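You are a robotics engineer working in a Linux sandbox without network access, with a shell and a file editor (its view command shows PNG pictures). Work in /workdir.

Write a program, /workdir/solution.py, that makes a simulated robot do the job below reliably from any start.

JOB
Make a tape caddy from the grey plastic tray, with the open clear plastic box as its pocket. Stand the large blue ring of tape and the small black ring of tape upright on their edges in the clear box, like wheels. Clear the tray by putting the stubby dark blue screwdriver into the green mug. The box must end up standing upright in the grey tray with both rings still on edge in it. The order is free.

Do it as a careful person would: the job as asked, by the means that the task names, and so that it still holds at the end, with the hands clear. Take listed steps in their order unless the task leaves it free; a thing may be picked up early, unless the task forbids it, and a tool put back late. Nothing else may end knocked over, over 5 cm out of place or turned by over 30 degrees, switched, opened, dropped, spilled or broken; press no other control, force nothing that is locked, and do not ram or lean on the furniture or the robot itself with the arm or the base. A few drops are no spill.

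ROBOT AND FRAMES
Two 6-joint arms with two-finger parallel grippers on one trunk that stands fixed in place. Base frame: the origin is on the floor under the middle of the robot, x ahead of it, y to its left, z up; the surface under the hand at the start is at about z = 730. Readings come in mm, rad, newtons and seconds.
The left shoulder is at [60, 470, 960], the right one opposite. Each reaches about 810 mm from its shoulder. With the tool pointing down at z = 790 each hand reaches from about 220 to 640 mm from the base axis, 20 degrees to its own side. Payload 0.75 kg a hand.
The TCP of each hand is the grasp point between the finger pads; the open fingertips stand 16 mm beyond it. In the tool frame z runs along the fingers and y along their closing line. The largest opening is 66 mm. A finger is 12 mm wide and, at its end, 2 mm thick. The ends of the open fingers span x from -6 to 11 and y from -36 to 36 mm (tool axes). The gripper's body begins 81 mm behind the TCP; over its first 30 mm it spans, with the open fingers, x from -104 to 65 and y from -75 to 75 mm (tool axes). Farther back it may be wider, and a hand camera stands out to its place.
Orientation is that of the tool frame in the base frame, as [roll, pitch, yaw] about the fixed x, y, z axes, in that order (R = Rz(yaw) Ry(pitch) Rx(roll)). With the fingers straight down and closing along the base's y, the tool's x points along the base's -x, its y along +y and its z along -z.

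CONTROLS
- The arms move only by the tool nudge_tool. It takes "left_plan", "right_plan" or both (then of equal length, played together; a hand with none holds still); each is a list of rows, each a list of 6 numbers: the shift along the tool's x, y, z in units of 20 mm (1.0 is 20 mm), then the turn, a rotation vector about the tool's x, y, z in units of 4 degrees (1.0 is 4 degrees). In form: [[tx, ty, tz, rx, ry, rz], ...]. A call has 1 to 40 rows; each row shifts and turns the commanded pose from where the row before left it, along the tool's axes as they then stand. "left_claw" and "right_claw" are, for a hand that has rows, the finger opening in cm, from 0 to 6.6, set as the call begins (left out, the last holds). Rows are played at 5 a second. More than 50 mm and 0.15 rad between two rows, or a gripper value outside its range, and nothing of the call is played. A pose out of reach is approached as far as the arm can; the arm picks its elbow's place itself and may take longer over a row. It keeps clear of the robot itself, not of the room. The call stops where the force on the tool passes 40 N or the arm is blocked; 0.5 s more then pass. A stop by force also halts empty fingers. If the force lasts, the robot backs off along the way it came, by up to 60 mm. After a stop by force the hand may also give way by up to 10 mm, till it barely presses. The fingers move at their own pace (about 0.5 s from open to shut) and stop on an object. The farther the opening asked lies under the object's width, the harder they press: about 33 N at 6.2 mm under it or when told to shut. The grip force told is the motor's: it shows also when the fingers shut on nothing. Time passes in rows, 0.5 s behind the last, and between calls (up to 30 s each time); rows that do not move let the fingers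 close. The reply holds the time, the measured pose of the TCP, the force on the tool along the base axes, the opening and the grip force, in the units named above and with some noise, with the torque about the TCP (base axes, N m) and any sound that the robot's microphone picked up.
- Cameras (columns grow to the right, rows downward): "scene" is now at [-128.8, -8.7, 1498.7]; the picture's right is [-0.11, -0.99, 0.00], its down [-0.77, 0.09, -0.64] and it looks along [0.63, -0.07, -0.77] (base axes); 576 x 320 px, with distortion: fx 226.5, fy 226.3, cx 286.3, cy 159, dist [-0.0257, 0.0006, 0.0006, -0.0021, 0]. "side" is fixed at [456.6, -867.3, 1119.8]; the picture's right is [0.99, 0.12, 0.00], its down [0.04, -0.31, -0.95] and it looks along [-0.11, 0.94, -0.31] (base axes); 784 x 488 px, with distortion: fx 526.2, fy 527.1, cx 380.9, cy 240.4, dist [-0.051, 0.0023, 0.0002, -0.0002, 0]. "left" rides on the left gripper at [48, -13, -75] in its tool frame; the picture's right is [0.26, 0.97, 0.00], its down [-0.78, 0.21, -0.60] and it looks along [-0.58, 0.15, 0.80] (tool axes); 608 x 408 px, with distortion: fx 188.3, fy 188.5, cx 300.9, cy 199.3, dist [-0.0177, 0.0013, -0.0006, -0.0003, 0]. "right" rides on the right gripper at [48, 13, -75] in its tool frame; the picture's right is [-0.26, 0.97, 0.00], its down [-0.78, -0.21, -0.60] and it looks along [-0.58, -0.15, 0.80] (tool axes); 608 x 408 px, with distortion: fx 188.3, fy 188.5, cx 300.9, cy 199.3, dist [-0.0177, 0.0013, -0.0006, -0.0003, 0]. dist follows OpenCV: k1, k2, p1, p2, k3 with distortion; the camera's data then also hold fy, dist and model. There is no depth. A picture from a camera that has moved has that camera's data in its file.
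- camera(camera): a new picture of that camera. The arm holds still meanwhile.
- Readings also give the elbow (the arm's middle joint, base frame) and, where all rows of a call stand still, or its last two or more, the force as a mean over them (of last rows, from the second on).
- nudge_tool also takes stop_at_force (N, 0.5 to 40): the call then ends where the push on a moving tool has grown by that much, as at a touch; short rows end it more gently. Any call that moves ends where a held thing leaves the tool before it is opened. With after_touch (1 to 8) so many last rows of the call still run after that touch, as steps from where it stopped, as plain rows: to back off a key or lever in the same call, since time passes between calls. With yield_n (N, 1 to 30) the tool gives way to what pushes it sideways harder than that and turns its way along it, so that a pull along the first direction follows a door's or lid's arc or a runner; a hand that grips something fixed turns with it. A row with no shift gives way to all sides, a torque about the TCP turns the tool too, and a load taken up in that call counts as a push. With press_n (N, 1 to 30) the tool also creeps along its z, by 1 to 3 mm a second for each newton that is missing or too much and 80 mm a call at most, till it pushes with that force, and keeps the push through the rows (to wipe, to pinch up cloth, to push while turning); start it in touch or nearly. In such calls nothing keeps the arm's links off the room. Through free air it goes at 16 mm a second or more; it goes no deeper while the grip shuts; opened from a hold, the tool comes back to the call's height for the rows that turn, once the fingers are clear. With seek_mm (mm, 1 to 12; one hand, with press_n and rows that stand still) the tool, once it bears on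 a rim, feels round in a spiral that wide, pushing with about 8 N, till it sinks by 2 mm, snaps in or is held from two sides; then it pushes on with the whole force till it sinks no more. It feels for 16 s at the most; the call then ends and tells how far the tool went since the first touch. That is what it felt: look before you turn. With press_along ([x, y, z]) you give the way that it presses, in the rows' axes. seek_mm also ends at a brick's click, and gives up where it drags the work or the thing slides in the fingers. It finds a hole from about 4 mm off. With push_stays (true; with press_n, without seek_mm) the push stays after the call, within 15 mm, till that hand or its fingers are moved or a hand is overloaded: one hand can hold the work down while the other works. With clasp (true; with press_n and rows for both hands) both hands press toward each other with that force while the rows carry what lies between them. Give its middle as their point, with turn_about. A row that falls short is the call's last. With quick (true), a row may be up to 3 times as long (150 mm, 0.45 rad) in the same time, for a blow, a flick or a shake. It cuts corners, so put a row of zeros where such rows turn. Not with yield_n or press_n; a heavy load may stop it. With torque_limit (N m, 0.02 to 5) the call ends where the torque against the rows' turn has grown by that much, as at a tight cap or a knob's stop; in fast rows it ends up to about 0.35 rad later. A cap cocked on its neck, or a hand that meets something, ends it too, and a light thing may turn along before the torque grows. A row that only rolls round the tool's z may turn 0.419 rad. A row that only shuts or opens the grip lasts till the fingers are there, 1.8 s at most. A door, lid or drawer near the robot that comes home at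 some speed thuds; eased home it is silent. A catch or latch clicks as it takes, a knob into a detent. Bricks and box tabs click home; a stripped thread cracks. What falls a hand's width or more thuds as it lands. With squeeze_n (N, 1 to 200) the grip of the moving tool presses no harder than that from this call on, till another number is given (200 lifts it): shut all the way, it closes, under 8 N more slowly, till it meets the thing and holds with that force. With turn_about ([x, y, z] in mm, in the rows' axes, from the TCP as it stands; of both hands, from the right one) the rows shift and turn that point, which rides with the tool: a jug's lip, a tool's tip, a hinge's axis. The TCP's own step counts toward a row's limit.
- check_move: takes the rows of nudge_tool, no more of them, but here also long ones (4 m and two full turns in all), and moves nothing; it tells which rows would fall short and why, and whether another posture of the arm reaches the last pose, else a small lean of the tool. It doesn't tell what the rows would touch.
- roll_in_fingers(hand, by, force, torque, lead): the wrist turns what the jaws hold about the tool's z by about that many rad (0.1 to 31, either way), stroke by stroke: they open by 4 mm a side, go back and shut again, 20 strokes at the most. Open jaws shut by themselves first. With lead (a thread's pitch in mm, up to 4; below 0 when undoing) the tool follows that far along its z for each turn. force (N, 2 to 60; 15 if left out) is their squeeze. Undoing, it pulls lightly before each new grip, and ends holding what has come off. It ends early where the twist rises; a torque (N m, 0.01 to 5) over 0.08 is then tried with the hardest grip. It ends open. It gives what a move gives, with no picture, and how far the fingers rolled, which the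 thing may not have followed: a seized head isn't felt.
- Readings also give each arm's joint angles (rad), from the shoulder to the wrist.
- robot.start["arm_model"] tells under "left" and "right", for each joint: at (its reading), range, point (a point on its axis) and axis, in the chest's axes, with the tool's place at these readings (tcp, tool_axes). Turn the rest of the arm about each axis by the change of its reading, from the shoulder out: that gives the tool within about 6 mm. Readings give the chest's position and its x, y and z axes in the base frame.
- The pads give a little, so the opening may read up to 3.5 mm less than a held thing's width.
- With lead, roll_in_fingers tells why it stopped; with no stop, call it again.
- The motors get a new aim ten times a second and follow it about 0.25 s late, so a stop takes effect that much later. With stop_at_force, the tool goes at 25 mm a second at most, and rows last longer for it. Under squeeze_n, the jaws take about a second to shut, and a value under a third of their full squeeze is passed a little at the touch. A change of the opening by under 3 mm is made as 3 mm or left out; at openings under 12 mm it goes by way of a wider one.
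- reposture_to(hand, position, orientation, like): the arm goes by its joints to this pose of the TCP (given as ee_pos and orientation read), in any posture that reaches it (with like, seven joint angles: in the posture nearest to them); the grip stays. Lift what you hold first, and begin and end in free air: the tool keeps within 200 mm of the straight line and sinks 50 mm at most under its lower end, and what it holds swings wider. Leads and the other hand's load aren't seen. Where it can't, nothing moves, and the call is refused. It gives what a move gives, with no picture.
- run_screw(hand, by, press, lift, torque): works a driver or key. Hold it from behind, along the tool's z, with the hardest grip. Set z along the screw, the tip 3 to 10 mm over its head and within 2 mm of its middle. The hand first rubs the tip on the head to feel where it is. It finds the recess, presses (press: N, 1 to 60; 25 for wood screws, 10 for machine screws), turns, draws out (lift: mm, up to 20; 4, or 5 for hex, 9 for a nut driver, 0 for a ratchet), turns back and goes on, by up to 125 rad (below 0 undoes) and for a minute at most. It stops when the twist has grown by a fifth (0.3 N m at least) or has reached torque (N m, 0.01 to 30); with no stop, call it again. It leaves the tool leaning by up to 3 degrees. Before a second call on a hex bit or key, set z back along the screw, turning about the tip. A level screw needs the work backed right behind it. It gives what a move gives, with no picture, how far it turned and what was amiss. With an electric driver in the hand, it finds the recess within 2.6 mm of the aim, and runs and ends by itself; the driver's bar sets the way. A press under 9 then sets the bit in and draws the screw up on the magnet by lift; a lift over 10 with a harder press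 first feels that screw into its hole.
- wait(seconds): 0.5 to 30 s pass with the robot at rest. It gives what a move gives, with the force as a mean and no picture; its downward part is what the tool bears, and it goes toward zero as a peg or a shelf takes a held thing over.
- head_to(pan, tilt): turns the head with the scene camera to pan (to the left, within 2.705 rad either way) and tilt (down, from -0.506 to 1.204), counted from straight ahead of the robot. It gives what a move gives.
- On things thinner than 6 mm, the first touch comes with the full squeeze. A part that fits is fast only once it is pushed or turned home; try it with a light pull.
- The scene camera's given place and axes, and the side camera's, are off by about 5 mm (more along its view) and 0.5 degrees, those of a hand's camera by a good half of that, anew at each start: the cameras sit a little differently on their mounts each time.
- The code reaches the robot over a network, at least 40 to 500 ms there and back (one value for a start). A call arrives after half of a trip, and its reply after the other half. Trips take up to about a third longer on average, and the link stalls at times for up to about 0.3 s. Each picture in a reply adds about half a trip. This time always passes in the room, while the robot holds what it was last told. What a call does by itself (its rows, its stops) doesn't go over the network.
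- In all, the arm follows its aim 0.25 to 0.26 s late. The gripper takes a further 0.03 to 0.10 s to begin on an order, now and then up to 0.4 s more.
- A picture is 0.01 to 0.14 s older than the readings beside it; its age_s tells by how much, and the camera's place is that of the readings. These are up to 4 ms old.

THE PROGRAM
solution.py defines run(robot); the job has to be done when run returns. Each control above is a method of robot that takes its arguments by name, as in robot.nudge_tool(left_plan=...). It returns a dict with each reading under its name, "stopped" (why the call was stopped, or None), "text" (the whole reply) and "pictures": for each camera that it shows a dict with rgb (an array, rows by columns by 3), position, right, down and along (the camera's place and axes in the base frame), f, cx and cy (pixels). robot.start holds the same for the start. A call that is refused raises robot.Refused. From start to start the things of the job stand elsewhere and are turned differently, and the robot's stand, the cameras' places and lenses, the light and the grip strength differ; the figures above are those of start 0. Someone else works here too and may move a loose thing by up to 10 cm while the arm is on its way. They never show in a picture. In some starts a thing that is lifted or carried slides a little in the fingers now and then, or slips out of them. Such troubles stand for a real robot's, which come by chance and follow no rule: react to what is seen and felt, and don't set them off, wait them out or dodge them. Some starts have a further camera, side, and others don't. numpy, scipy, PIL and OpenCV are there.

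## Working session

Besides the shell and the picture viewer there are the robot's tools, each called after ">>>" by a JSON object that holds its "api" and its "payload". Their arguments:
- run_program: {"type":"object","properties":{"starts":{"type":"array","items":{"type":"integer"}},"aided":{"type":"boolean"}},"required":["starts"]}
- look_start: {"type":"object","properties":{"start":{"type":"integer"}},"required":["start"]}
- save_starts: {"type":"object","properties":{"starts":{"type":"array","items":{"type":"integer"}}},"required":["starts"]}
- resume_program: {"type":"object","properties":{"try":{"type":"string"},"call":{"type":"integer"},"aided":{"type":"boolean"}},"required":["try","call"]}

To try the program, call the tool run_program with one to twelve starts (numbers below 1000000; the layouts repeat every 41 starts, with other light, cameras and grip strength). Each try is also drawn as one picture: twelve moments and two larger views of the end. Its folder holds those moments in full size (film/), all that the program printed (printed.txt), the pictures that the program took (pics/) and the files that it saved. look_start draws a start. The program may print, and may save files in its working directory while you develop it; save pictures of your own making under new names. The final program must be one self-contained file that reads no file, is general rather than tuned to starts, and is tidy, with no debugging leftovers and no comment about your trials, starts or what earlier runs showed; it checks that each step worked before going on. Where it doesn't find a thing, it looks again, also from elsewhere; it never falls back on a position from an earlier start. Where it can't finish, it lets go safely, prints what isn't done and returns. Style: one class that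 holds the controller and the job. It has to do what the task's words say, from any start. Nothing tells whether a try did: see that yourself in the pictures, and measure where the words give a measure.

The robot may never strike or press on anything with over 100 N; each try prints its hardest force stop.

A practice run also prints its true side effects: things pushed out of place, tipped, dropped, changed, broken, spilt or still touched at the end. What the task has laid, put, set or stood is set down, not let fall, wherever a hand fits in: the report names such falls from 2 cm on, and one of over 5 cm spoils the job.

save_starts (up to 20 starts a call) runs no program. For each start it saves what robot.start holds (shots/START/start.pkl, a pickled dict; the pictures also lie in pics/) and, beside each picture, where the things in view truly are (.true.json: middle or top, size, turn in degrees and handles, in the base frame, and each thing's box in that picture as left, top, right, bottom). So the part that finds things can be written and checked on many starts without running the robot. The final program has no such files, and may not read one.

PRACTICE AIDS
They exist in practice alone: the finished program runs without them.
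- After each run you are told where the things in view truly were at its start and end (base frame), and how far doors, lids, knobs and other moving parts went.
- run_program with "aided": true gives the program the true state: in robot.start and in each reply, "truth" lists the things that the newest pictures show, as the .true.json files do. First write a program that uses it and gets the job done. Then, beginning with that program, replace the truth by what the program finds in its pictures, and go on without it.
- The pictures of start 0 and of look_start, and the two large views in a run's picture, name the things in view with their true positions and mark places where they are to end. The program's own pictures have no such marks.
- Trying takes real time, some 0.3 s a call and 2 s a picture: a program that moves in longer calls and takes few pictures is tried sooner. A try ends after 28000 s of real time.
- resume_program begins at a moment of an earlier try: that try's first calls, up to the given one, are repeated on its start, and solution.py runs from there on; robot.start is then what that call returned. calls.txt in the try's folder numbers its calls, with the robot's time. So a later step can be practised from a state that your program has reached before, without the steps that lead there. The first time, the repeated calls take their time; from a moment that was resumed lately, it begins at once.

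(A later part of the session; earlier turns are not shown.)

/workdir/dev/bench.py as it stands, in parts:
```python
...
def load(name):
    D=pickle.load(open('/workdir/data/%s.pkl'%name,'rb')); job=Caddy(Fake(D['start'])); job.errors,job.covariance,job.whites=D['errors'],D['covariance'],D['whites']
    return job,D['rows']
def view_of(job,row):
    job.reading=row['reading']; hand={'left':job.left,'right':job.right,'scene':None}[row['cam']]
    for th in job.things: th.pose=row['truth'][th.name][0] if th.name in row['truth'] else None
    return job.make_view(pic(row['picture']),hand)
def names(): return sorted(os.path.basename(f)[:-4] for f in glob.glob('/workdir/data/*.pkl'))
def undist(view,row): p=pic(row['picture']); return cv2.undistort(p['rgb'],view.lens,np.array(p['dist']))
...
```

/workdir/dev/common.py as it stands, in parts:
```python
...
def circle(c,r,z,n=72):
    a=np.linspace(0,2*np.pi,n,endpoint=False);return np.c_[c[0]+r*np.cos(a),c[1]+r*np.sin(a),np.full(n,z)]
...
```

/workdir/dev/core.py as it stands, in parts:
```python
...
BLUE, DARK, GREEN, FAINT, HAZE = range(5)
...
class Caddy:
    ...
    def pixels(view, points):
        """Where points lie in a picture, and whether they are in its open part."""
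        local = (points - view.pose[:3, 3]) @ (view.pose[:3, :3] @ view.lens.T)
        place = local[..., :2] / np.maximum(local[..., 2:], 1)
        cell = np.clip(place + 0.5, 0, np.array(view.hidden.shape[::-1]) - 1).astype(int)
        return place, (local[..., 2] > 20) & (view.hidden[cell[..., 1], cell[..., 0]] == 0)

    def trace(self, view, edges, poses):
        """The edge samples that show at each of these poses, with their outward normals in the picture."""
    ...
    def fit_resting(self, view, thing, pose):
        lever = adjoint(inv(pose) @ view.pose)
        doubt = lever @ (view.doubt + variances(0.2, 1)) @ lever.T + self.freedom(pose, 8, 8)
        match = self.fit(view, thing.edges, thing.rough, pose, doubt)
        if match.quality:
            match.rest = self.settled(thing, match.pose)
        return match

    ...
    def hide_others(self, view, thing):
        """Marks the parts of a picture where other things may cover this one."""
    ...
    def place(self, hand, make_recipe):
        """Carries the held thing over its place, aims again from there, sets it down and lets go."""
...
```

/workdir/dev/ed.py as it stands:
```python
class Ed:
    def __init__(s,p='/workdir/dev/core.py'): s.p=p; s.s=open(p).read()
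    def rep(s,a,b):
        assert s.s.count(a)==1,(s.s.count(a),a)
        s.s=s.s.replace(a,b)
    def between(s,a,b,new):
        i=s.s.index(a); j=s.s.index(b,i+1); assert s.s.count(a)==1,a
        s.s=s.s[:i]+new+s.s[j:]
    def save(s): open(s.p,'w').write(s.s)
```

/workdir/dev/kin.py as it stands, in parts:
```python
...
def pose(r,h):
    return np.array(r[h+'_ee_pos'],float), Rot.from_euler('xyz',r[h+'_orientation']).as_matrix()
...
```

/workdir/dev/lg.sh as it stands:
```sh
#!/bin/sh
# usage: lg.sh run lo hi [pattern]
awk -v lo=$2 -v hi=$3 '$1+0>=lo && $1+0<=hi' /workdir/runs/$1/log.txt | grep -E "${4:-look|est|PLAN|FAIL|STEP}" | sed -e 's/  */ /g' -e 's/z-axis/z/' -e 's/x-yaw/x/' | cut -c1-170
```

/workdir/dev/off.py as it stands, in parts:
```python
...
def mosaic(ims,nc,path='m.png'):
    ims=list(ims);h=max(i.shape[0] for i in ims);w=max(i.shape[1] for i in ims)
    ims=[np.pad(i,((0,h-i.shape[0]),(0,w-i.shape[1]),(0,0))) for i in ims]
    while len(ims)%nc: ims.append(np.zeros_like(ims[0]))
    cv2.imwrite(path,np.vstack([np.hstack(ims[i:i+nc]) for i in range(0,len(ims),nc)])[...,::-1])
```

```bash
cd /workdir/dev; cat bench.py b1.py off.py; ls /workdir /workdir/runs/011_start8 /workdir/shots | head -120
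```

```text
"""Builds data/RUN.pkl: every picture of a run with a camera pose tied to the truth."""
import sys,os,pickle,glob,numpy as np,cv2
sys.path.insert(0,'/workdir/dev')
from core import *
from off import NAMES
def true_poses(tr):
    out={}
    for t in tr or []:
        for k,n in NAMES.items():
            if t['name']!=n or ('top' in t)!=(k=='tray'): continue
            c=np.array(t.get('centre',t.get('top')),float); y=t.get('yaw',0); tl=t.get('tilt',0) or 0; foot=t.get('foot_top_z',[730])[0]
            if k=='tray': out[k]=(frame(c[0],c[1],730,y+90),True)
            elif k=='mug': out[k]=(frame(c[0]-19*np.cos(np.radians(y)),c[1]-19*np.sin(np.radians(y)),730),tl<2)
            elif k=='box': out[k]=(frame(c[0],c[1],foot if foot<736 else c[2]-30.5,y),tl<2 and foot<736)
            elif k=='screwdriver': out[k]=(frame(*c,yaw=y+180,pitch=90),tl<3 and c[2]<752)
            else:
                r,w=(55.8,25) if 'blue' in k else (31,19)
                if tl<45 or tl>135: out[k]=(frame(*c),min(tl,180-tl)<2 and c[2]<730+w/2+9)
                else: out[k]=(frame(*c,yaw=y+90,pitch=90),abs(tl-90)<3 and c[2]<730+r+10)
    return out
class Fake:
    def __init__(s,start): s.start=start
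def pic(p): return {**p,'rgb':cv2.imdecode(p['rgb'],1)} if p['rgb'].ndim<3 else p
def build(run):
    L=pickle.load(open(run+'/log.pkl','rb')); job=Caddy(Fake(L[0][2])); rows=[]
    for n,(name,k,r) in enumerate(L):
        if 'right_ee_pos' in r: job.reading=r
        if name!='camera': continue
        cam=k['camera']; hand={'left':job.left,'right':job.right,'scene':None}[cam]; T=true_poses(r.get('truth'))
        view=job.make_view(pic(r['pictures'][cam]),hand)
        if hand and not hand.aligned and view.width>60: hand.aligned=job.calibrate_fingers(view)
        for th in job.things: th.pose=T[th.name][0] if th.name in T else None
        for th in (job.tray,job.blue,job.black,job.mug):
            if th.name not in T or not T[th.name][1] or (hand and view.width<62 and th is not job.tray): continue
            job.hide_others(view,th); m=job.fit_resting(view,th,th.pose)
            if m.quality<.75 or m.seen<.4:
                m=job.search(view,th,th.pose[:2,3],(30,30)) if len(rows)<14 else NO_MATCH
            if m.quality>.75 and m.seen>.4:
                P=th.pose.copy()
                free=np.array([.4,.4,.5]) if th is job.tray or abs(P[2,2])<.5 else np.array([.4,.4,200])
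                V=variances(free,.6)
                if abs(P[2,2])<.5: P=min([P@frame(pitch=a) for a in (0,180)],key=lambda Q:-Q[:3,2]@m.pose[:3,2]); V=variances(np.array([1,1,200]),.6)
                if th is job.tray: P=min([P@frame(yaw=a) for a in (0,180)],key=lambda Q:-Q[:3,0]@m.pose[:3,0])
                else: d=inv(P)@m.pose; P=P@frame(yaw=np.degrees(np.arctan2(d[1,0],d[0,0])))
                if P[:3,2]@m.pose[:3,2]<.9: continue
                lever=adjoint(inv(m.pose)@view.pose); wob=lever@variances(.15,.8)@lever.T+V; I=m.information*.3*m.quality**4
                W=np.linalg.solve(np.eye(6)+I@wob,I); sl=-lever@view.slopes; miss=m.pull-untwist(inv(m.pose)@P)
                job.sightings.append((view.slots,sl,miss+sl@job.errors[view.slots],W)); job.calibrate(); job.locate(view)
        rows.append(dict(n=n,cam=cam,picture=r['pictures'][cam],truth=T,reading={k:v for k,v in job.reading.items() if k not in('pictures','truth','text')},raw=r.get('truth')))
    start={k:v for k,v in L[0][2].items() if k!='truth'}
    pickle.dump(dict(start=start,errors=job.errors,covariance=job.covariance,whites=job.whites,rows=rows),open('/workdir/data/%s.pkl'%os.path.basename(run),'wb'))
    print(run,len(rows),len(job.sightings),flush=True)
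def load(name):
    D=pickle.load(open('/workdir/data/%s.pkl'%name,'rb')); job=Caddy(Fake(D['start'])); job.errors,job.covariance,job.whites=D['errors'],D['covariance'],D['whites']
    return job,D['rows']
def view_of(job,row):
    job.reading=row['reading']; hand={'left':job.left,'right':job.right,'scene':None}[row['cam']]
    for th in job.things: th.pose=row['truth'][th.name][0] if th.name in row['truth'] else None
    return job.make_view(pic(row['picture']),hand)
def names(): return sorted(os.path.basename(f)[:-4] for f in glob.glob('/workdir/data/*.pkl'))
def undist(view,row): p=pic(row['picture']); return cv2.undistort(p['rgb'],view.lens,np.array(p['dist']))
if __name__=='__main__':
    for r in sys.argv[1:]: build(r.rstrip('/'))
"""tracking / false-match benchmark: b1.py thing [false]"""
from bench import *
from multiprocessing import Pool
import core
def cases(nm,name,false,tweak=None):
    job,rows=load(nm); rng=np.random.default_rng(0); th=[t for t in job.things if t.name.startswith(name)][0]; out=[]
    if tweak: tweak(job,th)
    for r in rows:
        T=r['truth']
        if th.name not in T or not T[th.name][1]: continue
        P=T[th.name][0]; p=r['picture']; d=P[:3,3]+[0,0,20]-p['position']; scene=r['cam']=='scene'
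        if not scene and (norm(d)>330 or d@p['along']/norm(d)<.6): continue
        v=view_of(job,r); job.hide_others(v,th); l=job.trace(v,th.edges,P[None])
        if l.shown.mean()<.4: continue
        S=frame(*(P[:3,3]+[*rng.normal(0,2.5,2),0]),yaw=rng.normal(0,2))@rigid(P[:3,:3],np.zeros(3))
        m=job.fit_resting(v,th,S)
        if not m.quality: continue
        e=m.pose[:3,3]-P[:3,3]; k=0 if abs(P[2,2])>.5 else 2
        a=(np.degrees(np.arctan2(m.pose[1,k],m.pose[0,k])-np.arctan2(P[1,k],P[0,k]))+90)%180-90 if (k==2 or th.name in('box','tray')) else 0
        holder=th.name!='tray' and bool(job.within(job.tray,P[:3,3]))
        kind=('scene' if scene else 'hand')+('-in' if holder else '')+('-up' if 'ring' in th.name and k==2 else '')
        fq=se=-1
        if th.name=='box' and not scene and -d[2]/norm(d)<.77: kind+='-obl'
        if false and (scene or rng.random()<.35) and 'obl' not in kind:
            s=job.search(v,th,P[:2,3]+rng.normal(0,10,2),(130,130)); se=norm(s.pose[:2,3]-P[:2,3]) if s.quality else 99
            fits=[]; f0=job.fit_resting
            job.fit_resting=lambda *a:(fits.append(f0(*a)) or fits[-1])
            for c in (P[:2,3],P[:2,3]+[200,0],P[:2,3]+[0,200],P[:2,3]-[0,200]): job.search(v,th,c,(100,100))
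            del job.fit_resting
            fq=max([0]+[f.quality for f in fits if f.seen>.65 and norm(f.pose[:2,3]-P[:2,3])>(60 if th.name in('box','tray') else 30)])
        out.append((kind,nm,r['n'],m.quality,m.seen,norm(e[:2]),abs(a),fq,se))
    return out
def report(out,worst=3):
    for kind in sorted({o[0] for o in out}):
        o=[x for x in out if x[0]==kind]; A=np.array([x[3:] for x in o]); pc=lambda c,q:' '.join('%.2f'%x for x in np.percentile(A[:,c],q))
        print('%-11s n%3d Q'%(kind,len(o)),pc(0,[0,10,50]),'| err',pc(2,[50,90,100]),'| ang',pc(3,[50,90,100]),*(('| false',np.percentile(A[A[:,4]>=0,4],[50,90,100]).round(2),'miss %d/%d'%((A[:,5]>8).sum(),(A[:,4]>=0).sum()),[x[1][6:]+':%d'%x[2] for x in o if x[8]>8][:3]) if A[:,4].max()>=0 else ()),'|',' '.join('%s:%d'%(x[1].replace('_start','.'),x[2]) for x in sorted(o,key=lambda x:x[3])[:worst]))
def go(name,false=False,tweak=None):
    with Pool(2) as p: out=sum(p.starmap(cases,[(n,name,false,tweak) for n in names()]),[])
    report(out); return out
if __name__=='__main__':
    for n in sys.argv[1].split(','): print('==',n); go(n,len(sys.argv)>2)
import sys,pickle,time,importlib,numpy as np,cv2,json,glob
np.set_printoptions(linewidth=200,suppress=True,precision=2)
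from types import SimpleNamespace as NS
NAMES={'tray':'ball tray','blue ring':'masking tape','black ring':'insulating tape','mug':'mug','screwdriver':'stubby screwdriver','box':'spares box'}
def truthxy(tr):
    out={}
    for t in tr:
        for k,n in NAMES.items():
            if t['name']==n and (('top' in t)==(k=='tray')):
                c=np.array(t.get('centre',t.get('top')),float);y=t.get('yaw',0)
                if k=='mug': c[:2]-=19*np.array([np.cos(np.radians(y)),np.sin(np.radians(y))])
                if k=='tray': y+=90
                out[k]=(c,y,t.get('tilt',0))
    return out
def err(thing,pose,T):
    if thing.name not in T: return np.full(3,np.nan)
    c,y,_=T[thing.name]
    if thing.name in('tray','box'): a=(np.degrees(np.arctan2(pose[1,0],pose[0,0]))-y+90)%180-90
    elif thing.name=='screwdriver': a=(np.degrees(np.arctan2(pose[1,2],pose[0,2]))-y)%360-180
    else: a=0
    return np.r_[pose[:2,3]-c[:2],a]
def overlay(job,view,picture,items,S=1):
    im=cv2.undistort(picture['rgb'],view.lens,np.array(picture['dist']))
    im[(view.hidden>0)]//=2
    im=cv2.resize(im,None,fx=S,fy=S,interpolation=cv2.INTER_CUBIC)
    for edges,pose,col in items:
        l=job.trace(view,edges,pose[None])
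        for u in l.place[l.shown]: cv2.circle(im,tuple(np.round(((u+.5)*S-.5)*16).astype(int)),14,col,-1,cv2.LINE_AA,4)
    return im
def mosaic(ims,nc,path='m.png'):
    ims=list(ims);h=max(i.shape[0] for i in ims);w=max(i.shape[1] for i in ims)
    ims=[np.pad(i,((0,h-i.shape[0]),(0,w-i.shape[1]),(0,0))) for i in ims]
    while len(ims)%nc: ims.append(np.zeros_like(ims[0]))
    cv2.imwrite(path,np.vstack([np.hstack(ims[i:i+nc]) for i in range(0,len(ims),nc)])[...,::-1])
/workdir:
__pycache__
data
dev
pics
runs
shots
solution.py
start0

/workdir/runs/011_start8:
calls.txt
ck028.pkl
ck046.pkl
ck071.pkl
ck100.pkl
ck119.pkl
ck146.pkl
ck166.pkl
ck191.pkl
film
film.png
log.pkl
log.txt
map.png
o004.jpg
o006.jpg
o008.jpg
o010.jpg
o012.jpg
o015.jpg
o017.jpg
o019.jpg
o021.jpg
o023.jpg
o025.jpg
o028.jpg
o030.jpg
o033.jpg
o038.jpg
o040.jpg
o046.jpg
o050.jpg
o054.jpg
o060.jpg
o064.jpg
o071.jpg
o074.jpg
o077.jpg
o083.jpg
o086.jpg
o088.jpg
o098.jpg
o100.jpg
o102.jpg
o105.jpg
o110.jpg
o113.jpg
o119.jpg
o121.jpg
o123.jpg
o128.jpg
o131.jpg
o146.jpg
o149.jpg
o151.jpg
o156.jpg
o159.jpg
o166.jpg
o168.jpg
o170.jpg
o175.jpg
o178.jpg
o191.jpg
pics
printed.txt
solution.py

/workdir/shots:
0
1
10
11
12
13
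14
15
16
17
18
19
2
20
21
22
23
24
25
26
27
28
29
3
4
5
6
7
8
9
```

View /workdir/start0/pics/000_scene.png

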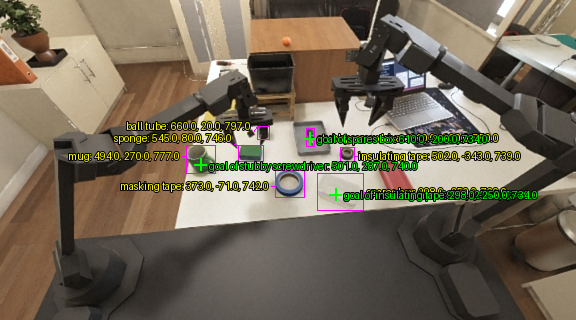

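View /workdir/runs/011_start8/film.png

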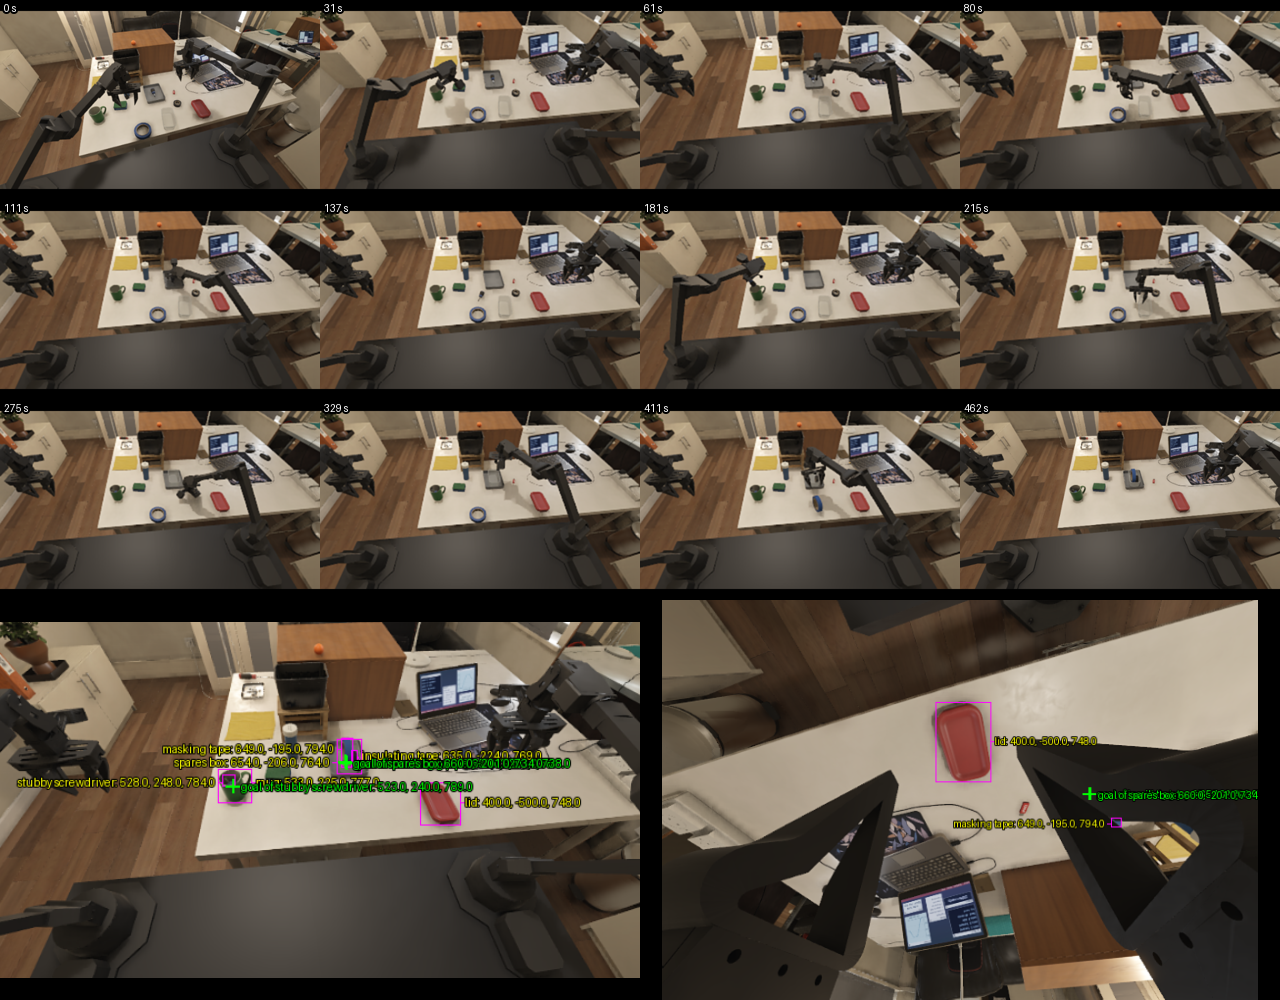

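```bash
cd /workdir/dev; cat list2.py; python3 list2.py 2>/dev/null | head -40; cat /workdir/runs/011_start8/printed.txt
```

```text
import json,glob,pickle,sys
for s in range(int(sys.argv[1]),int(sys.argv[2])):
    th={}
    for f in glob.glob(f'shots/{s}/pics/*.true.json'):
        for t in json.load(open(f))['things']:
            th[(t['name'],'top' in t)]=t
    st=pickle.load(open(f'shots/{s}/start.pkl','rb'))
    def g(n,top=False):
        t=th.get((n,top))
        if t is None: return '-'
        c=t.get('centre',t.get('top'))
        return '(%4d,%4d,%4s)'%(c[0],c[1],int(t.get('yaw',0)))
    print('%2d'%s,'tray',g('ball tray',True),'sd',g('stubby screwdriver'),'box',g('spares box'),'blue',g('masking tape'),'blk',g('insulating tape'),'mug',g('mug'),list(st['pictures'])[3:], sorted(set(k[0] for k in th)-{'ball tray','stubby screwdriver','spares box','masking tape','insulating tape','mug','sponge','ball tube','ball tube cap','lid','usb stick'}))
```

```bash
cd /workdir; python3 dev/list2.py 0 30 | cut -c1-150
```

```text
 0 tray ( 610,-200, -90) sd ( 610,-200, 180) box ( 298,-250,  57) blue ( 373, -71,  -7) blk ( 502,-343, -41) mug ( 494, 270,-113) ['side'] []
 1 tray ( 660,-200, -90) sd ( 660,-200, 180) box ( 472,-245,  89) blue ( 466, -44, -12) blk ( 545,-378,   6) mug ( 493, 242,-153) ['side'] []
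 2 tray ( 610,-250, -90) sd ( 610,-250,-180) box ( 320,-395,  18) blue ( 356,-128,  95) blk ( 496,-394, 116) mug ( 548, 201,  80) ['side'] []
 3 tray ( 610,-150, -90) sd ( 610,-150,-180) box ( 385,-282,-178) blue ( 367, -42,-169) blk ( 503,-388,-114) mug ( 468, 299, -22) ['side'] []
 4 tray ( 660,-200, -90) sd ( 660,-200, 180) box ( 418,-317, 129) blue ( 363, -60,  -8) blk ( 554,-397,  87) mug ( 570, 249,  -6) ['side'] []
 5 tray ( 660,-200, -90) sd ( 660,-200, 180) box ( 411,-330, 114) blue ( 364,  10, -22) blk ( 586,-450, -86) mug ( 574, 236, -94) ['side'] []
 6 tray ( 660,-200, -90) sd ( 660,-200, 180) box ( 365,-247, 100) blue ( 444,  79,  89) blk ( 536,-449,  75) mug ( 574, 229, 171) ['side'] []
 7 tray ( 610,-150, -90) sd ( 610,-150, 180) box ( 356,-195, -12) blue ( 338,  87,-145) blk ( 579,-401,  44) mug ( 499, 303, 158) ['side'] []
 8 tray ( 660,-200, -90) sd ( 660,-200,-180) box ( 364,-228, 170) blue ( 335, -43, -95) blk ( 499,-351, 123) mug ( 533, 225, -56) ['side'] []
 9 tray ( 660,-150, -90) sd ( 660,-150, 180) box ( 384,-266, 102) blue ( 354, -35,  68) blk ( 503,-284, 160) mug ( 596, 310,  69) ['side'] []
10 tray ( 660,-200, -90) sd ( 660,-200, 180) box ( 367,-190,  10) blue ( 416,  27,   2) blk ( 453,-355, 159) mug ( 523, 306,-155) ['side'] []
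11 tray ( 660,-250, -90) sd ( 660,-250, 180) box ( 345,-277, 159) blue ( 412, -15,  71) blk ( 450,-408,  -9) mug ( 640, 204,-147) ['side'] []
12 tray ( 660,-250, -90) sd ( 660,-250, 180) box ( 373,-283,-140) blue ( 402, -13, -47) blk ( 514,-433,-112) mug ( 630, 214, -16) ['side'] []
13 tray ( 660,-150, -90) sd ( 660,-150, 180) box ( 345,-190,-180) blue ( 465, -38, -87) blk ( 539,-281,-107) mug ( 518, 309, 170) ['side'] []
14 tray ( 610,-200, -90) sd ( 610,-200, 180) box ( 364,-288,-136) blue ( 361,  87, 153) blk ( 500,-436,  80) mug ( 564, 228, -41) ['side'] []
15 tray ( 660,-200, -90) sd ( 660,-200,-180) box ( 381,-318, 168) blue ( 389,-124,  33) blk ( 541,-381, -61) mug ( 615, 258,  16) ['side'] []
16 tray ( 610,-200, -90) sd ( 610,-200, 180) box ( 352,-219,-171) blue ( 320,  23, 147) blk ( 392,-373,  40) mug ( 432, 294, 120) ['side'] []
17 tray ( 660,-250, -90) sd ( 660,-250,-180) box ( 402,-269, -60) blue ( 468,  -3,  21) blk ( 527,-433, -79) mug ( 589, 216, -90) ['side'] []
18 tray ( 610,-200, -90) sd ( 610,-200, 180) box ( 367,-290,-127) blue ( 298,-101,-109) blk ( 500,-370, 180) mug ( 589, 254,-120) ['side'] []
19 tray ( 610,-200, -90) sd ( 610,-200, 180) box ( 323,-343,-180) blue ( 286, -78,  87) blk ( 451,-368,   2) mug ( 543, 229,  53) ['side'] []
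20 tray ( 610,-200, -90) sd ( 610,-200,-180) box ( 289,-327, 114) blue ( 395, -88, 132) blk ( 452,-389,-132) mug ( 498, 232, -86) ['side'] []
21 tray ( 660,-150, -90) sd ( 660,-150, 180) box ( 362,-222, 163) blue ( 360,  42,  95) blk ( 480,-340, -93) mug ( 596, 285, -35) ['side'] []
22 tray ( 660,-150, -90) sd ( 660,-150, 180) box ( 402,-189, -10) blue ( 443,  54,  13) blk ( 547,-356, -23) mug ( 485, 277, 178) ['side'] []
23 tray ( 610,-200, -90) sd ( 610,-200, 180) box ( 377,-229,  33) blue ( 378, -58, -88) blk ( 410,-362,  82) mug ( 543, 206,-154) ['side'] []
24 tray ( 610,-150, -90) sd ( 610,-150, 180) box ( 317,-192, 137) blue ( 275,  37,  -4) blk ( 461,-285, -64) mug ( 595, 277, -26) ['side'] []
25 tray ( 610,-150, -90) sd ( 610,-150,-180) box ( 358,-214,-132) blue ( 312, -24,  71) blk ( 582,-412,  95) mug ( 447, 326, -75) ['side'] []
26 tray ( 610,-200, -90) sd ( 610,-200, 180) box ( 353,-333, 179) blue ( 365,  49,  19) blk ( 495,-355,  17) mug ( 553, 276,  97) ['side'] []
27 tray ( 660,-250, -90) sd ( 660,-250,-180) box ( 459,-180, -75) blue ( 468,  37, 169) blk ( 454,-420,-110) mug ( 533, 232, -63) ['side'] []
28 tray ( 660,-200, -90) sd ( 660,-200,-180) box ( 404,-279, -84) blue ( 357,  26, 180) blk ( 541,-412,-116) mug ( 537, 272, 127) ['side'] []
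29 tray ( 610,-250, -90) sd ( 610,-250, 180) box ( 357,-299, 140) blue ( 349, -76,   6) blk ( 525,-497,-117) mug ( 504, 195,-171) ['side'] []
```

```bash
cd /workdir/dev; ./lg.sh 011_start8 28 200 'PLAN|STEP|glide|travel|fingers|HELD' | cut -c1-150 | head -110
```

```text
 28 STEP
 28 PLAN screwdriver right cost 2.77 [ 678.3 -205.3 757.2] az0 tilt36 xz-0.6 cpu 19
 29 travel r [ 622.5 -205.5 834.1] az0 tilt36 xz-0.6 err [1.6 0.8 5.3] q [ 32 55 61 -32 33 55] rows 38 w 65.9
 32 glide r [ 652.8 -205.2 789.6] az-1 tilt36 xz-0.6 err [-0.3 -0.4 -1.1] [-0. 0.2 0.3] n2 F [-12.9 -9.5 4.2] w 65.9
 34 glide r [ 662.7 -205.5 775. ] az-2 tilt36 xz-0.6 err [ 0.2 0. -1.3] [-0.3 0.1 -0.1] n1 F [-20.3 -12.3 5.1] w 58.0
 35 glide r [ 675.6 -206. 757.2] az-2 tilt36 xz-0.6 err [ 0.3 0.4 -0.1] [-0.2 0. -0. ] n1 F [-21.8 -12.7 6.6] w 58.0
 36 fingers 0 34.4 [ 675.8 -206.1 757.3]
 37 glide r [ 675.8 -206.1 802.3] az-3 tilt36 xz-0.6 err [ 0.4 -0.2 -1.2] [0.2 0.3 0.4] n1 F [18.9 11. -9.6] w 34.4
 38 look r [] HELD 0.75/0.6 n1 rot[ 0.5 -1.3 1. ] sh[-0.4 -0.4 -1.6] w34.4
 39 travel r [501.6 -92.1 781.9] az-29 tilt35 xz-0.6 err [-0.9 -4.5 -1.6] q [ 52 68 48 -39 63 100] rows 19 w 34.4
 40 look r [] HELD 0.95/0.5 n1 rot[-0.2 -1.2 -0.9] sh[-0.7 0.9 -0.7] w34.4
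 42 glide r [501.2 -92.9 758. ] az-29 tilt33 xz-0.6 err [0.8 0.8 0.3] [-0.2 0. 0.4] n2 F [ 16.6 21.5 -10.3] w 34.4
 43 glide r [501.2 -92.9 749. ] az-29 tilt33 xz-0.6 err [1. 0.9 3.8] [-0.3 -0.1 0.3] n1 F [-13.6 -17.8 8.2] w 34.4
 44 fingers 58 58.4 [502.7 -91.9 750.4]
 45 glide r [463.7 -70.3 816.9] az-29 tilt34 xz-0.6 err [1.5 0.8 2.3] [-0.9 -0.3 0.1] n1 F [13.6 20.1 -7.9] w 58.4
 46 STEP
 46 PLAN screwdriver left cost 1.55 [456.4 -66.1 751.4] az-30 tilt30 xz0.5 cpu 20
 47 travel r [ 280. -499.9 1080. ] az0 tilt0 xz-0.0 err [ 1.2 2.1 -0.8] q [ -7 -15 100 0 92 -5] rows 27 w 65.9
 49 travel l [415.3 -42.4 833.7] az-30 tilt30 xz0.5 err [3.7 1.1 2. ] q [-60 58 54 26 42 131] rows 48 w 65.9
 53 glide l [441.6 -57.1 786.1] az-30 tilt30 xz0.5 err [0.3 1.1 1.2] [0.7 0.1 0.4] n3 F [-11.1 16.1 4.4] w 65.9
 56 glide l [450. -62. 770.5] az-30 tilt30 xz0.5 err [ 0.7 0.5 -0.3] [ 0.1 -0.1 -0.7] n2 F [ 6.7 -8.5 -6.6] w 40.0
 57 glide l [459.5 -67.6 751.4] az-30 tilt30 xz0.5 err [-0.3 0.6 -0.6] [ 0. -0.3 0. ] n1 F [-10.5 16.4 5.8] w 40.0
 58 fingers 0 5.0 [460.4 -67.2 750.8]
 59 glide l [460.4 -67.2 780.8] az-30 tilt30 xz0.5 err [-0.1 -2. -0. ] [-0.5 -0.1 -0.1] n1 F [ 16.4 -26. -10.3] w 5.0
 60 look l [] HELD 0.85/0.5 n1 rot[-0.6 7.6 0.4] sh[-1.8 -0.2 4.2] w5.0
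 63 travel l [528.7 250.6 925.4] az59 tilt42 xz-0.7 err [-0. 0. 0.5] q [ -40 50 56 44 84 -114] rows 83 w 5.0
 64 look l [] HELD 0.83/0.5 n1 rot[-0.1 0.6 -0.1] sh[-0.6 0.3 1.7] w5.0
 65 glide l [528.2 249. 876.2] az59 tilt42 xz-0.7 err [-0.2 -0.4 -0.2] [-0.2 0.1 -0. ] n1 F [ 0.8 -0.7 4. ] w 5.0
 66 glide l [528.2 249. 826.2] az59 tilt42 xz-0.7 err [-0.7 -1. 0.1] [ 0.3 -0.2 -0. ] n1 F [ 2.7 -2.8 4.3] w 5.0
 67 glide l [528.2 249. 814.2] az59 tilt42 xz-0.7 err [-0.4 -2. -0.1] [ 0. -0. 0.2] n1 F [-12.8 11.2 3.4] w 5.0
 68 fingers 20 18.6 [530.4 248.2 816.3]
 69 glide l [530.4 248.2 886.3] az59 tilt43 xz-0.7 err [ 0.6 -0.4 -0.5] [ 0.5 0.2 -0.2] n1 F [-0.5 -0.2 -8.8] w 20.0
 70 travel l [ 521.1 236.8 1010. ] az120 tilt0 xz-0.0 err [-0.9 0.3 -0.2] q [ -28 46 38 3 96 -153] rows 18 w 65.9
 71 STEP
 71 PLAN box right cost 0.16 [ 370.9 -196.9 782.9] az170 tilt26 xz0.4 cpu 21
 72 travel l [ 280. 440.1 1080. ] az0 tilt0 xz-0.0 err [ 1.8 4. -4.7] q [ -7 -14 100 3 93 -13] rows 29 w 65.9
 73 travel r [ 411.9 -204.2 868.3] az170 tilt26 xz0.4 err [ 0.7 -0.1 2. ] q [31 48 64 15 85 39] rows 19 w 65.9
 76 glide r [ 386.7 -199.8 818.8] az169 tilt26 xz0.4 err [-0.1 0.1 -1.2] [-0.1 -0.1 0.1] n2 F [9.3 5.1 0.2] w 65.9
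 79 glide r [ 379.8 -198.3 802.6] az169 tilt26 xz0.4 err [-0.1 0.2 -0.5] [ 0. 0. -0.2] n2 F [ 2.5 -0.3 6.5] w 36.0
 80 glide r [ 370.3 -196.5 782.9] az169 tilt26 xz0.4 err [ 0.2 -0.4 0. ] [ 0.1 -0.1 0.2] n1 F [3.5 0.9 4.7] w 36.0
 81 fingers 0 6.2 [ 370. -196.6 782.8]
 82 glide r [ 370. -196.6 812.8] az169 tilt26 xz0.4 err [ 0.3 -0.6 -0.8] [ 0.4 -0.1 0.3] n1 F [ 2.1 1.5 -10.1] w 4.1
 83 look r [] HELD 0.64/0.4 n1 rot[-4.4 2.6 1.1] sh[0.9 1.5 0.2] w4.1 blu 1.00/0.5
 85 travel r [ 641.1 -242.6 836.8] az11 tilt24 xz0.4 err [-3.2 1.7 -5.1] q [ 24 60 50 -7 46 -154] rows 64 w 4.1
 86 look r [] HELD 0.70/0.4 n43 rot[ 1.9 -6.6 -3.2] sh[2.4 1.6 9.7] w4.1 tra 0.92/0.5
 87 travel r [ 640.5 -241.1 844.2] az5 tilt30 xz0.5 err [ 0.1 1. -0.9] q [ 25 56 56 -16 38 -142] rows 4 w 4.1
 88 look r [] HELD 0.68/0.4 n1 rot[ 0.2 -0.1 -1.2] sh[-1.8 0.7 -1.8] w4.1 tra 0.94/0.5
 92 glide r [ 637. -240.2 833.5] az4 tilt30 xz0.5 err [0.2 0.3 1.5] [-0.2 0.1 0.1] n4 F [-7.7 -4.7 -0.5] w 4.1
 94 glide r [ 637. -240.2 801.5] az4 tilt30 xz0.5 err [-0.3 -0.9 -0.5] [-0.2 0. 0. ] n2 F [-17.1 -7.8 5. ] w 4.1
 95 glide r [ 637. -240.2 791.5] az4 tilt30 xz0.5 err [ 2.6 -2.1 5.2] [-0.1 0.5 0.4] n1 F [-13.5 -6.8 7.8] w 4.1
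 96 fingers 24 23.9 [ 639.4 -242.6 794. ]
 97 glide r [ 604.2 -245.3 874.4] az4 tilt30 xz0.5 err [-0.9 0.2 2.1] [ 0.1 -0.3 -0.4] n1 F [ 5.4 2.4 -8.4] w 23.9
 99 travel r [ 634.8 -301.2 898.5] az80 tilt30 xz-0.5 err [ 2.2 -1.6 0. ] q [ 8 61 37 29 73 -77] rows 26 w 65.9
100 STEP
100 PLAN black ring right cost 0.51 [ 490.3 -349.6 748. ] az-70 tilt34 xz0.6 cpu 25
101 travel r [ 472.1 -299.6 826.7] az-70 tilt34 xz0.6 err [1.9 1.5 2.9] q [ 37 47 79 -36 67 -54] rows 15 w 65.9
104 glide r [ 473. -302.2 780.1] az-70 tilt34 xz0.6 err [ 1.1 -0.3 1.1] [ 0.4 -0.2 0.1] n2 F [-1.7 -2.4 4.8] w 65.9
106 glide r [ 476. -311.5 765.2] az-70 tilt34 xz0.6 err [-0.8 0. 1. ] [-0.2 0.3 -0.1] n1 F [2.4 3. 4.5] w 65.9
107 glide r [ 489.7 -349.3 748. ] az-70 tilt34 xz0.6 err [0.8 0.6 0.3] [-0.3 -0.1 0.1] n1 F [ 12.3 8.9 -10.6] w 65.9
108 fingers 0 58.9 [ 490.5 -349.2 748.4]
109 glide r [ 490.5 -349.2 778.4] az-70 tilt34 xz0.6 err [1.1 0.7 1.2] [ 0.1 -0.2 0.1] n1 F [ 13.1 7.9 -10.5] w 58.9
110 look r [] HELD 1.00/0.8 n1 rot[-0.3 0.3 -0.2] sh[ 0.7 0.1 -1. ] w58.9
112 travel r [ 478. -352.6 797.8] az-75 tilt56 xz-0.8 err [-2.4 0.6 -3.1] q [ 38 58 78 -52 78 141] rows 52 w 58.9
113 look r [] HELD 1.00/0.8 n1 rot[ 0. -0.1 0. ] sh[-0. -0. -0.] w58.9
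114 glide r [ 478. -352.6 774.8] az-75 tilt56 xz-0.8 err [-0.4 -0.2 -0.6] [ 0.1 -0.1 -0.4] n1 F [-11.2 -6.4 7.6] w 58.9
115 glide r [ 478. -352.6 765.8] az-75 tilt56 xz-0.8 err [ 1.2 -0.1 1.2] [-0.1 -0.1 0.1] n1 F [-0.3 3. 6.3] w 58.9
116 fingers 66 65.9 [ 480. -352.1 766.7]
117 glide r [ 480. -352.1 816.7] az-75 tilt56 xz-0.8 err [ 1.5 -0.7 0.8] [-0.2 -0.1 -0.2] n1 F [ 11.2 8.9 -10. ] w 65.9
118 glide r [ 472.7 -320.7 839.6] az-75 tilt56 xz-0.8 err [ 0.4 -1.1 -0.1] [-0. -0.1 0.3] n1 F [-0.2 -2.2 -9. ] w 65.9
119 STEP
119 PLAN black ring right cost 0.32 [ 490.3 -358.8 790.1] az-166 tilt24 xz0.4 cpu 28
120 travel r [ 527.8 -349.3 876.9] az-166 tilt24 xz0.4 err [ 0.3 0.4 -1.4] q [ 15 62 37 0 103 3] rows 31 w 65.9
122 glide r [ 505.2 -354.9 826.6] az-166 tilt24 xz0.4 err [-0.8 1.7 -0.9] [-0.1 0.3 -0. ] n1 F [24. 5.8 -4.8] w 65.9
124 glide r [ 498.1 -356.7 810.2] az-166 tilt24 xz0.4 err [-1.4 0.1 -0.9] [ 0.2 -0. -0.1] n1 F [21.1 6.4 -6.1] w 65.9
125 glide r [ 489.4 -358.9 790.1] az-166 tilt24 xz0.4 err [ 0.7 -0.3 1.6] [ 0. -0.2 -0.2] n1 F [4.3 0.7 5. ] w 65.9
126 fingers 0 18.2 [ 489.9 -359.5 791. ]
127 glide r [ 489.9 -359.5 821. ] az-166 tilt24 xz0.4 err [ 0.9 0.1 -0.8] [ 0.1 0.6 -0.1] n1 F [ 0.5 0.8 -9. ] w 18.2
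128 look r [] HELD 0.89/0.3 n1 rot[-0.2 -0. 0.3] sh[ 0. 0.5 -1. ] w18.2
130 travel r [ 638.3 -224.1 878. ] az-3 tilt24 xz0.4 err [-0.5 1.9 -1. ] q [ 28 60 41 -15 57 -142] rows 51 w 18.2
131 look r [] HELD 0.96/0.3 n1 rot[-0.7 -0.4 -0.3] sh[-0.8 -0.6 1.5] w18.2 tra 0.93/0.6 (box 0.42/0.4)
133 glide r [ 638.5 -224.7 867.7] az-2 tilt24 xz0.4 err [0.8 0.3 1.1] [-0.1 -0.1 0.2] n2 F [25.9 15. -2.6] w 18.2
137 glide r [ 638.5 -224.7 834.7] az-2 tilt24 xz0.4 err [-0.8 -1.1 -1.1] [-0.1 -0.1 -0.1] n4 F [-21. -11.6 1.3] w 18.2
141 glide r [ 638.5 -224.7 805.7] az-2 tilt24 xz0.4 err [-0.3 0.3 0.7] [ 0.1 -0.3 -0.2] n4 F [-20.2 -10.9 3.2] w 18.2
142 glide r [ 638.5 -224.7 797.7] az-2 tilt24 xz0.4 err [-0.8 -0.9 2.3] [-0.2 -0.4 -0.1] n1 F [-14.9 -7.8 5.9] w 18.2
143 fingers 28 28.1 [ 638.9 -225.9 799.2]
144 glide r [ 638.9 -225.9 849.2] az-2 tilt24 xz0.4 err [1.3 0.5 2.4] [ 0.2 0.5 -0.2] n1 F [ 3.1 2.2 -8.5] w 28.1
145 glide r [ 623.3 -224.8 887.9] az-2 tilt25 xz0.4 err [1.2 0.8 1.7] [0. 0.2 0.1] n1 F [22.7 11.4 -3. ] w 65.9
146 STEP
146 PLAN blue ring right cost 0.70 [328.1 -93. 749.2] az170 tilt32 xz0.5 cpu 31
148 travel r [ 377.7 -101.7 829.8] az170 tilt32 xz0.5 err [-0.8 -3.4 -3.9] q [41 62 50 22 89 48] rows 46 w 65.9
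150 glide r [348.3 -96.8 783.1] az170 tilt32 xz0.5 err [ 1.2 -1.1 0.8] [ 0.2 -0.3 0.6] n1 F [1.9 1.2 4. ] w 65.9
152 glide r [339.3 -95.2 767.9] az170 tilt32 xz0.5 err [ 1.5 -0.4 0.8] [-0.2 -0.2 0.2] n1 F [2.1 1.3 4.8] w 42.0
153 glide r [327.8 -93.1 749.2] az170 tilt32 xz0.5 err [-0.6 -0.8 0.5] [-0.3 -0.2 0.2] n1 F [2.5 1.3 4.5] w 42.0
154 fingers 0 19.3 [325.6 -93.7 748.8]
155 glide r [325.6 -93.7 778.8] az170 tilt32 xz0.5 err [ 1.8 -2.1 -1.9] [ 0.5 -0.9 0.6] n1 F [ 10.9 10.1 -10.3] w 18.6
156 look r [] HELD 0.84/0.6 n1 rot[-0. 2.3 0.8] sh[-0.8 -0.6 -0.8] w18.6
158 travel r [ 426.5 -174.1 819.2] az105 tilt60 xz-0.9 err [-0.8 -0.7 0.3] q [ 18 52 89 71 64 -135] rows 59 w 18.6
159 look r [] HELD 1.00/0.6 n1 rot[-0.5 0.9 -0.4] sh[-0.2 0. 0.6] w18.6
161 glide r [ 426.6 -174.9 796.2] az104 tilt61 xz-0.9 err [ 0. -0. 0.] [ 0.1 -0.1 0. ] n2 F [-7.3 -0.6 5. ] w 18.6
162 glide r [ 426.6 -174.9 787.2] az104 tilt61 xz-0.9 err [0.1 0.3 2.7] [ 0.2 -0.4 0.3] n1 F [-9.4 -3.6 8. ] w 18.6
163 fingers 40 39.6 [ 426.6 -174.7 790. ]
164 glide r [ 439.7 -225.9 818.5] az104 tilt62 xz-0.9 err [ 1.7 -0.4 4. ] [ 0.1 0.2 -0.5] n1 F [ 11.8 3.3 -10.6] w 39.6
165 glide r [ 450. -260.4 841.5] az104 tilt62 xz-0.9 err [0.9 1.4 1.3] [0.1 0. 0. ] n1 F [-0.8 1.4 -9. ] w 65.7
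166 STEP
166 PLAN blue ring right cost 0.56 [ 380.7 -181.8 838.8] az-167 tilt32 xz0.5 cpu 35
167 travel r [ 429.7 -170.2 919.4] az-167 tilt32 xz0.5 err [ 0.5 1.3 -2.6] q [ 35 66 25 12 118 26] rows 32 w 65.7
169 glide r [ 402. -175.9 872.7] az-166 tilt32 xz0.5 err [-0.2 -0.8 0.6] [ 0.1 0.5 -0.4] n1 F [22.2 15.6 -3.8] w 65.7
171 glide r [ 392.2 -178.6 857.5] az-166 tilt32 xz0.5 err [ 0.4 -0.7 0.8] [ 0.1 0.1 -0.1] n1 F [20.5 14.8 -4.7] w 65.7
172 glide r [ 380.9 -181.3 838.8] az-166 tilt32 xz0.5 err [-2. 1.4 0.2] [-0.3 -0.2 0. ] n1 F [18.7 13.2 -5. ] w 65.7
173 fingers 0 24.4 [ 378.5 -179.6 839.3]
```

```bash
cd /workdir/dev; cat > w1.py <<'EOF'
from bench import *
from off import mosaic
ims=[]
for nm in names():
    job,rows=load(nm); got=set()
    for r in rows:
        T=r['truth']
        if r['cam']!='left' or 'mug' not in T: continue
        P=T['mug'][0]; p=r['picture']; d=P[:3,3]+[0,0,90]-p['position']
        if norm(d)>290 or -d[2]/norm(d)<.85 or r['reading']['left_width']<60: continue
        late=r['n']>45
        if late in got: continue
        got.add(late)
        v=view_of(job,r); c=job.pixels(v,P[:3,3]+[0,0,70])[0].astype(int); im=undist(v,r)
        im=np.pad(im,((50,50),(50,50),(0,0)))[c[1]:c[1]+100,c[0]:c[0]+100]
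        im=cv2.resize(im,None,fx=2.4,fy=2.4,interpolation=cv2.INTER_CUBIC); cv2.putText(im,nm[-1]+':%d'%r['n'],(2,14),0,.5,(255,255,0)); ims.append(im)
mosaic(ims,6)
EOF
OMP_NUM_THREADS=1 MIX=0.5 python3 w1.py
```

```text
(no output)
```

View /workdir/dev/m.png

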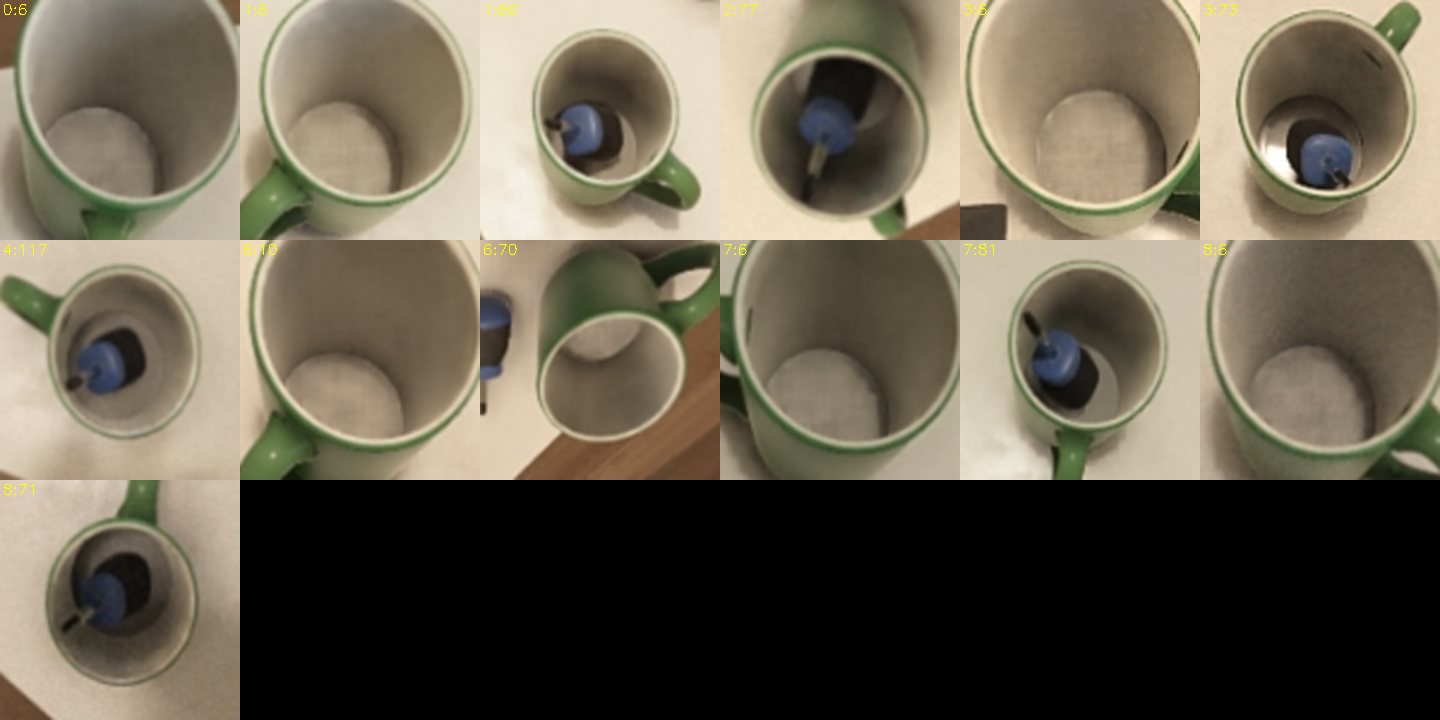

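```bash
cd /workdir/dev; sed -i 's/^import os; MIX=.*$//' core.py && python3 - <<'EOF'
from ed import Ed
e=Ed()
e.rep("WORKSPACE = (500, -100), (300, 520)\n\n","WORKSPACE = (500, -100), (300, 520)\n")
e.rep("np.clip(contrast / SCALE, -1, 1)","np.clip(contrast / 0.8, -1, 1)")
e.rep("(MIX * signed + (1 - MIX) * agree) @ worth / worth.sum()","(signed + agree) @ worth / worth.sum() / 2")
e.save()
EOF
cat > w2.py <<'EOF'
from bench import *
from off import mosaic
ims=[];k=0
for nm in names():
    job,rows=load(nm); th=job.driver
    for r in rows:
        T=r['truth']
        if r['cam']=='scene' or th.name not in T or not T[th.name][1]: continue
        P=T[th.name][0]; p=r['picture']; d=P[:3,3]-p['position']
        if norm(d)>230 or d@p['along']/norm(d)<.8: continue
        k+=1
        if k%5: continue
        v=view_of(job,r); job.hide_others(v,th); m=job.fit_resting(v,th,P)
        if not m.quality: continue
        c=job.pixels(v,P[:3,3])[0].astype(int); h=int(188*60/norm(d)); S=240/(2*h)
        im=np.pad(undist(v,r),((h,h),(h,h),(0,0)))[c[1]:c[1]+2*h,c[0]:c[0]+2*h]
        im=cv2.resize(im,(240,240),interpolation=cv2.INTER_CUBIC); l=job.trace(v,th.edges,m.pose[None])
        for u,ch in zip(l.place[l.shown],l.channel[l.shown]): cv2.circle(im,tuple(np.round(((u-c+h+.5)*S-.5)*16).astype(int)),18,(255,0,255) if ch==DARK else (255,255,0),-1,cv2.LINE_AA,4)
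        cv2.putText(im,nm[-1]+':%d %.2f'%(r['n'],m.quality),(2,14),0,.5,(255,0,0)); ims.append(im)
mosaic(ims[:18],6)
EOF
OMP_NUM_THREADS=1 python3 w2.py
```

```text
(no output)
```

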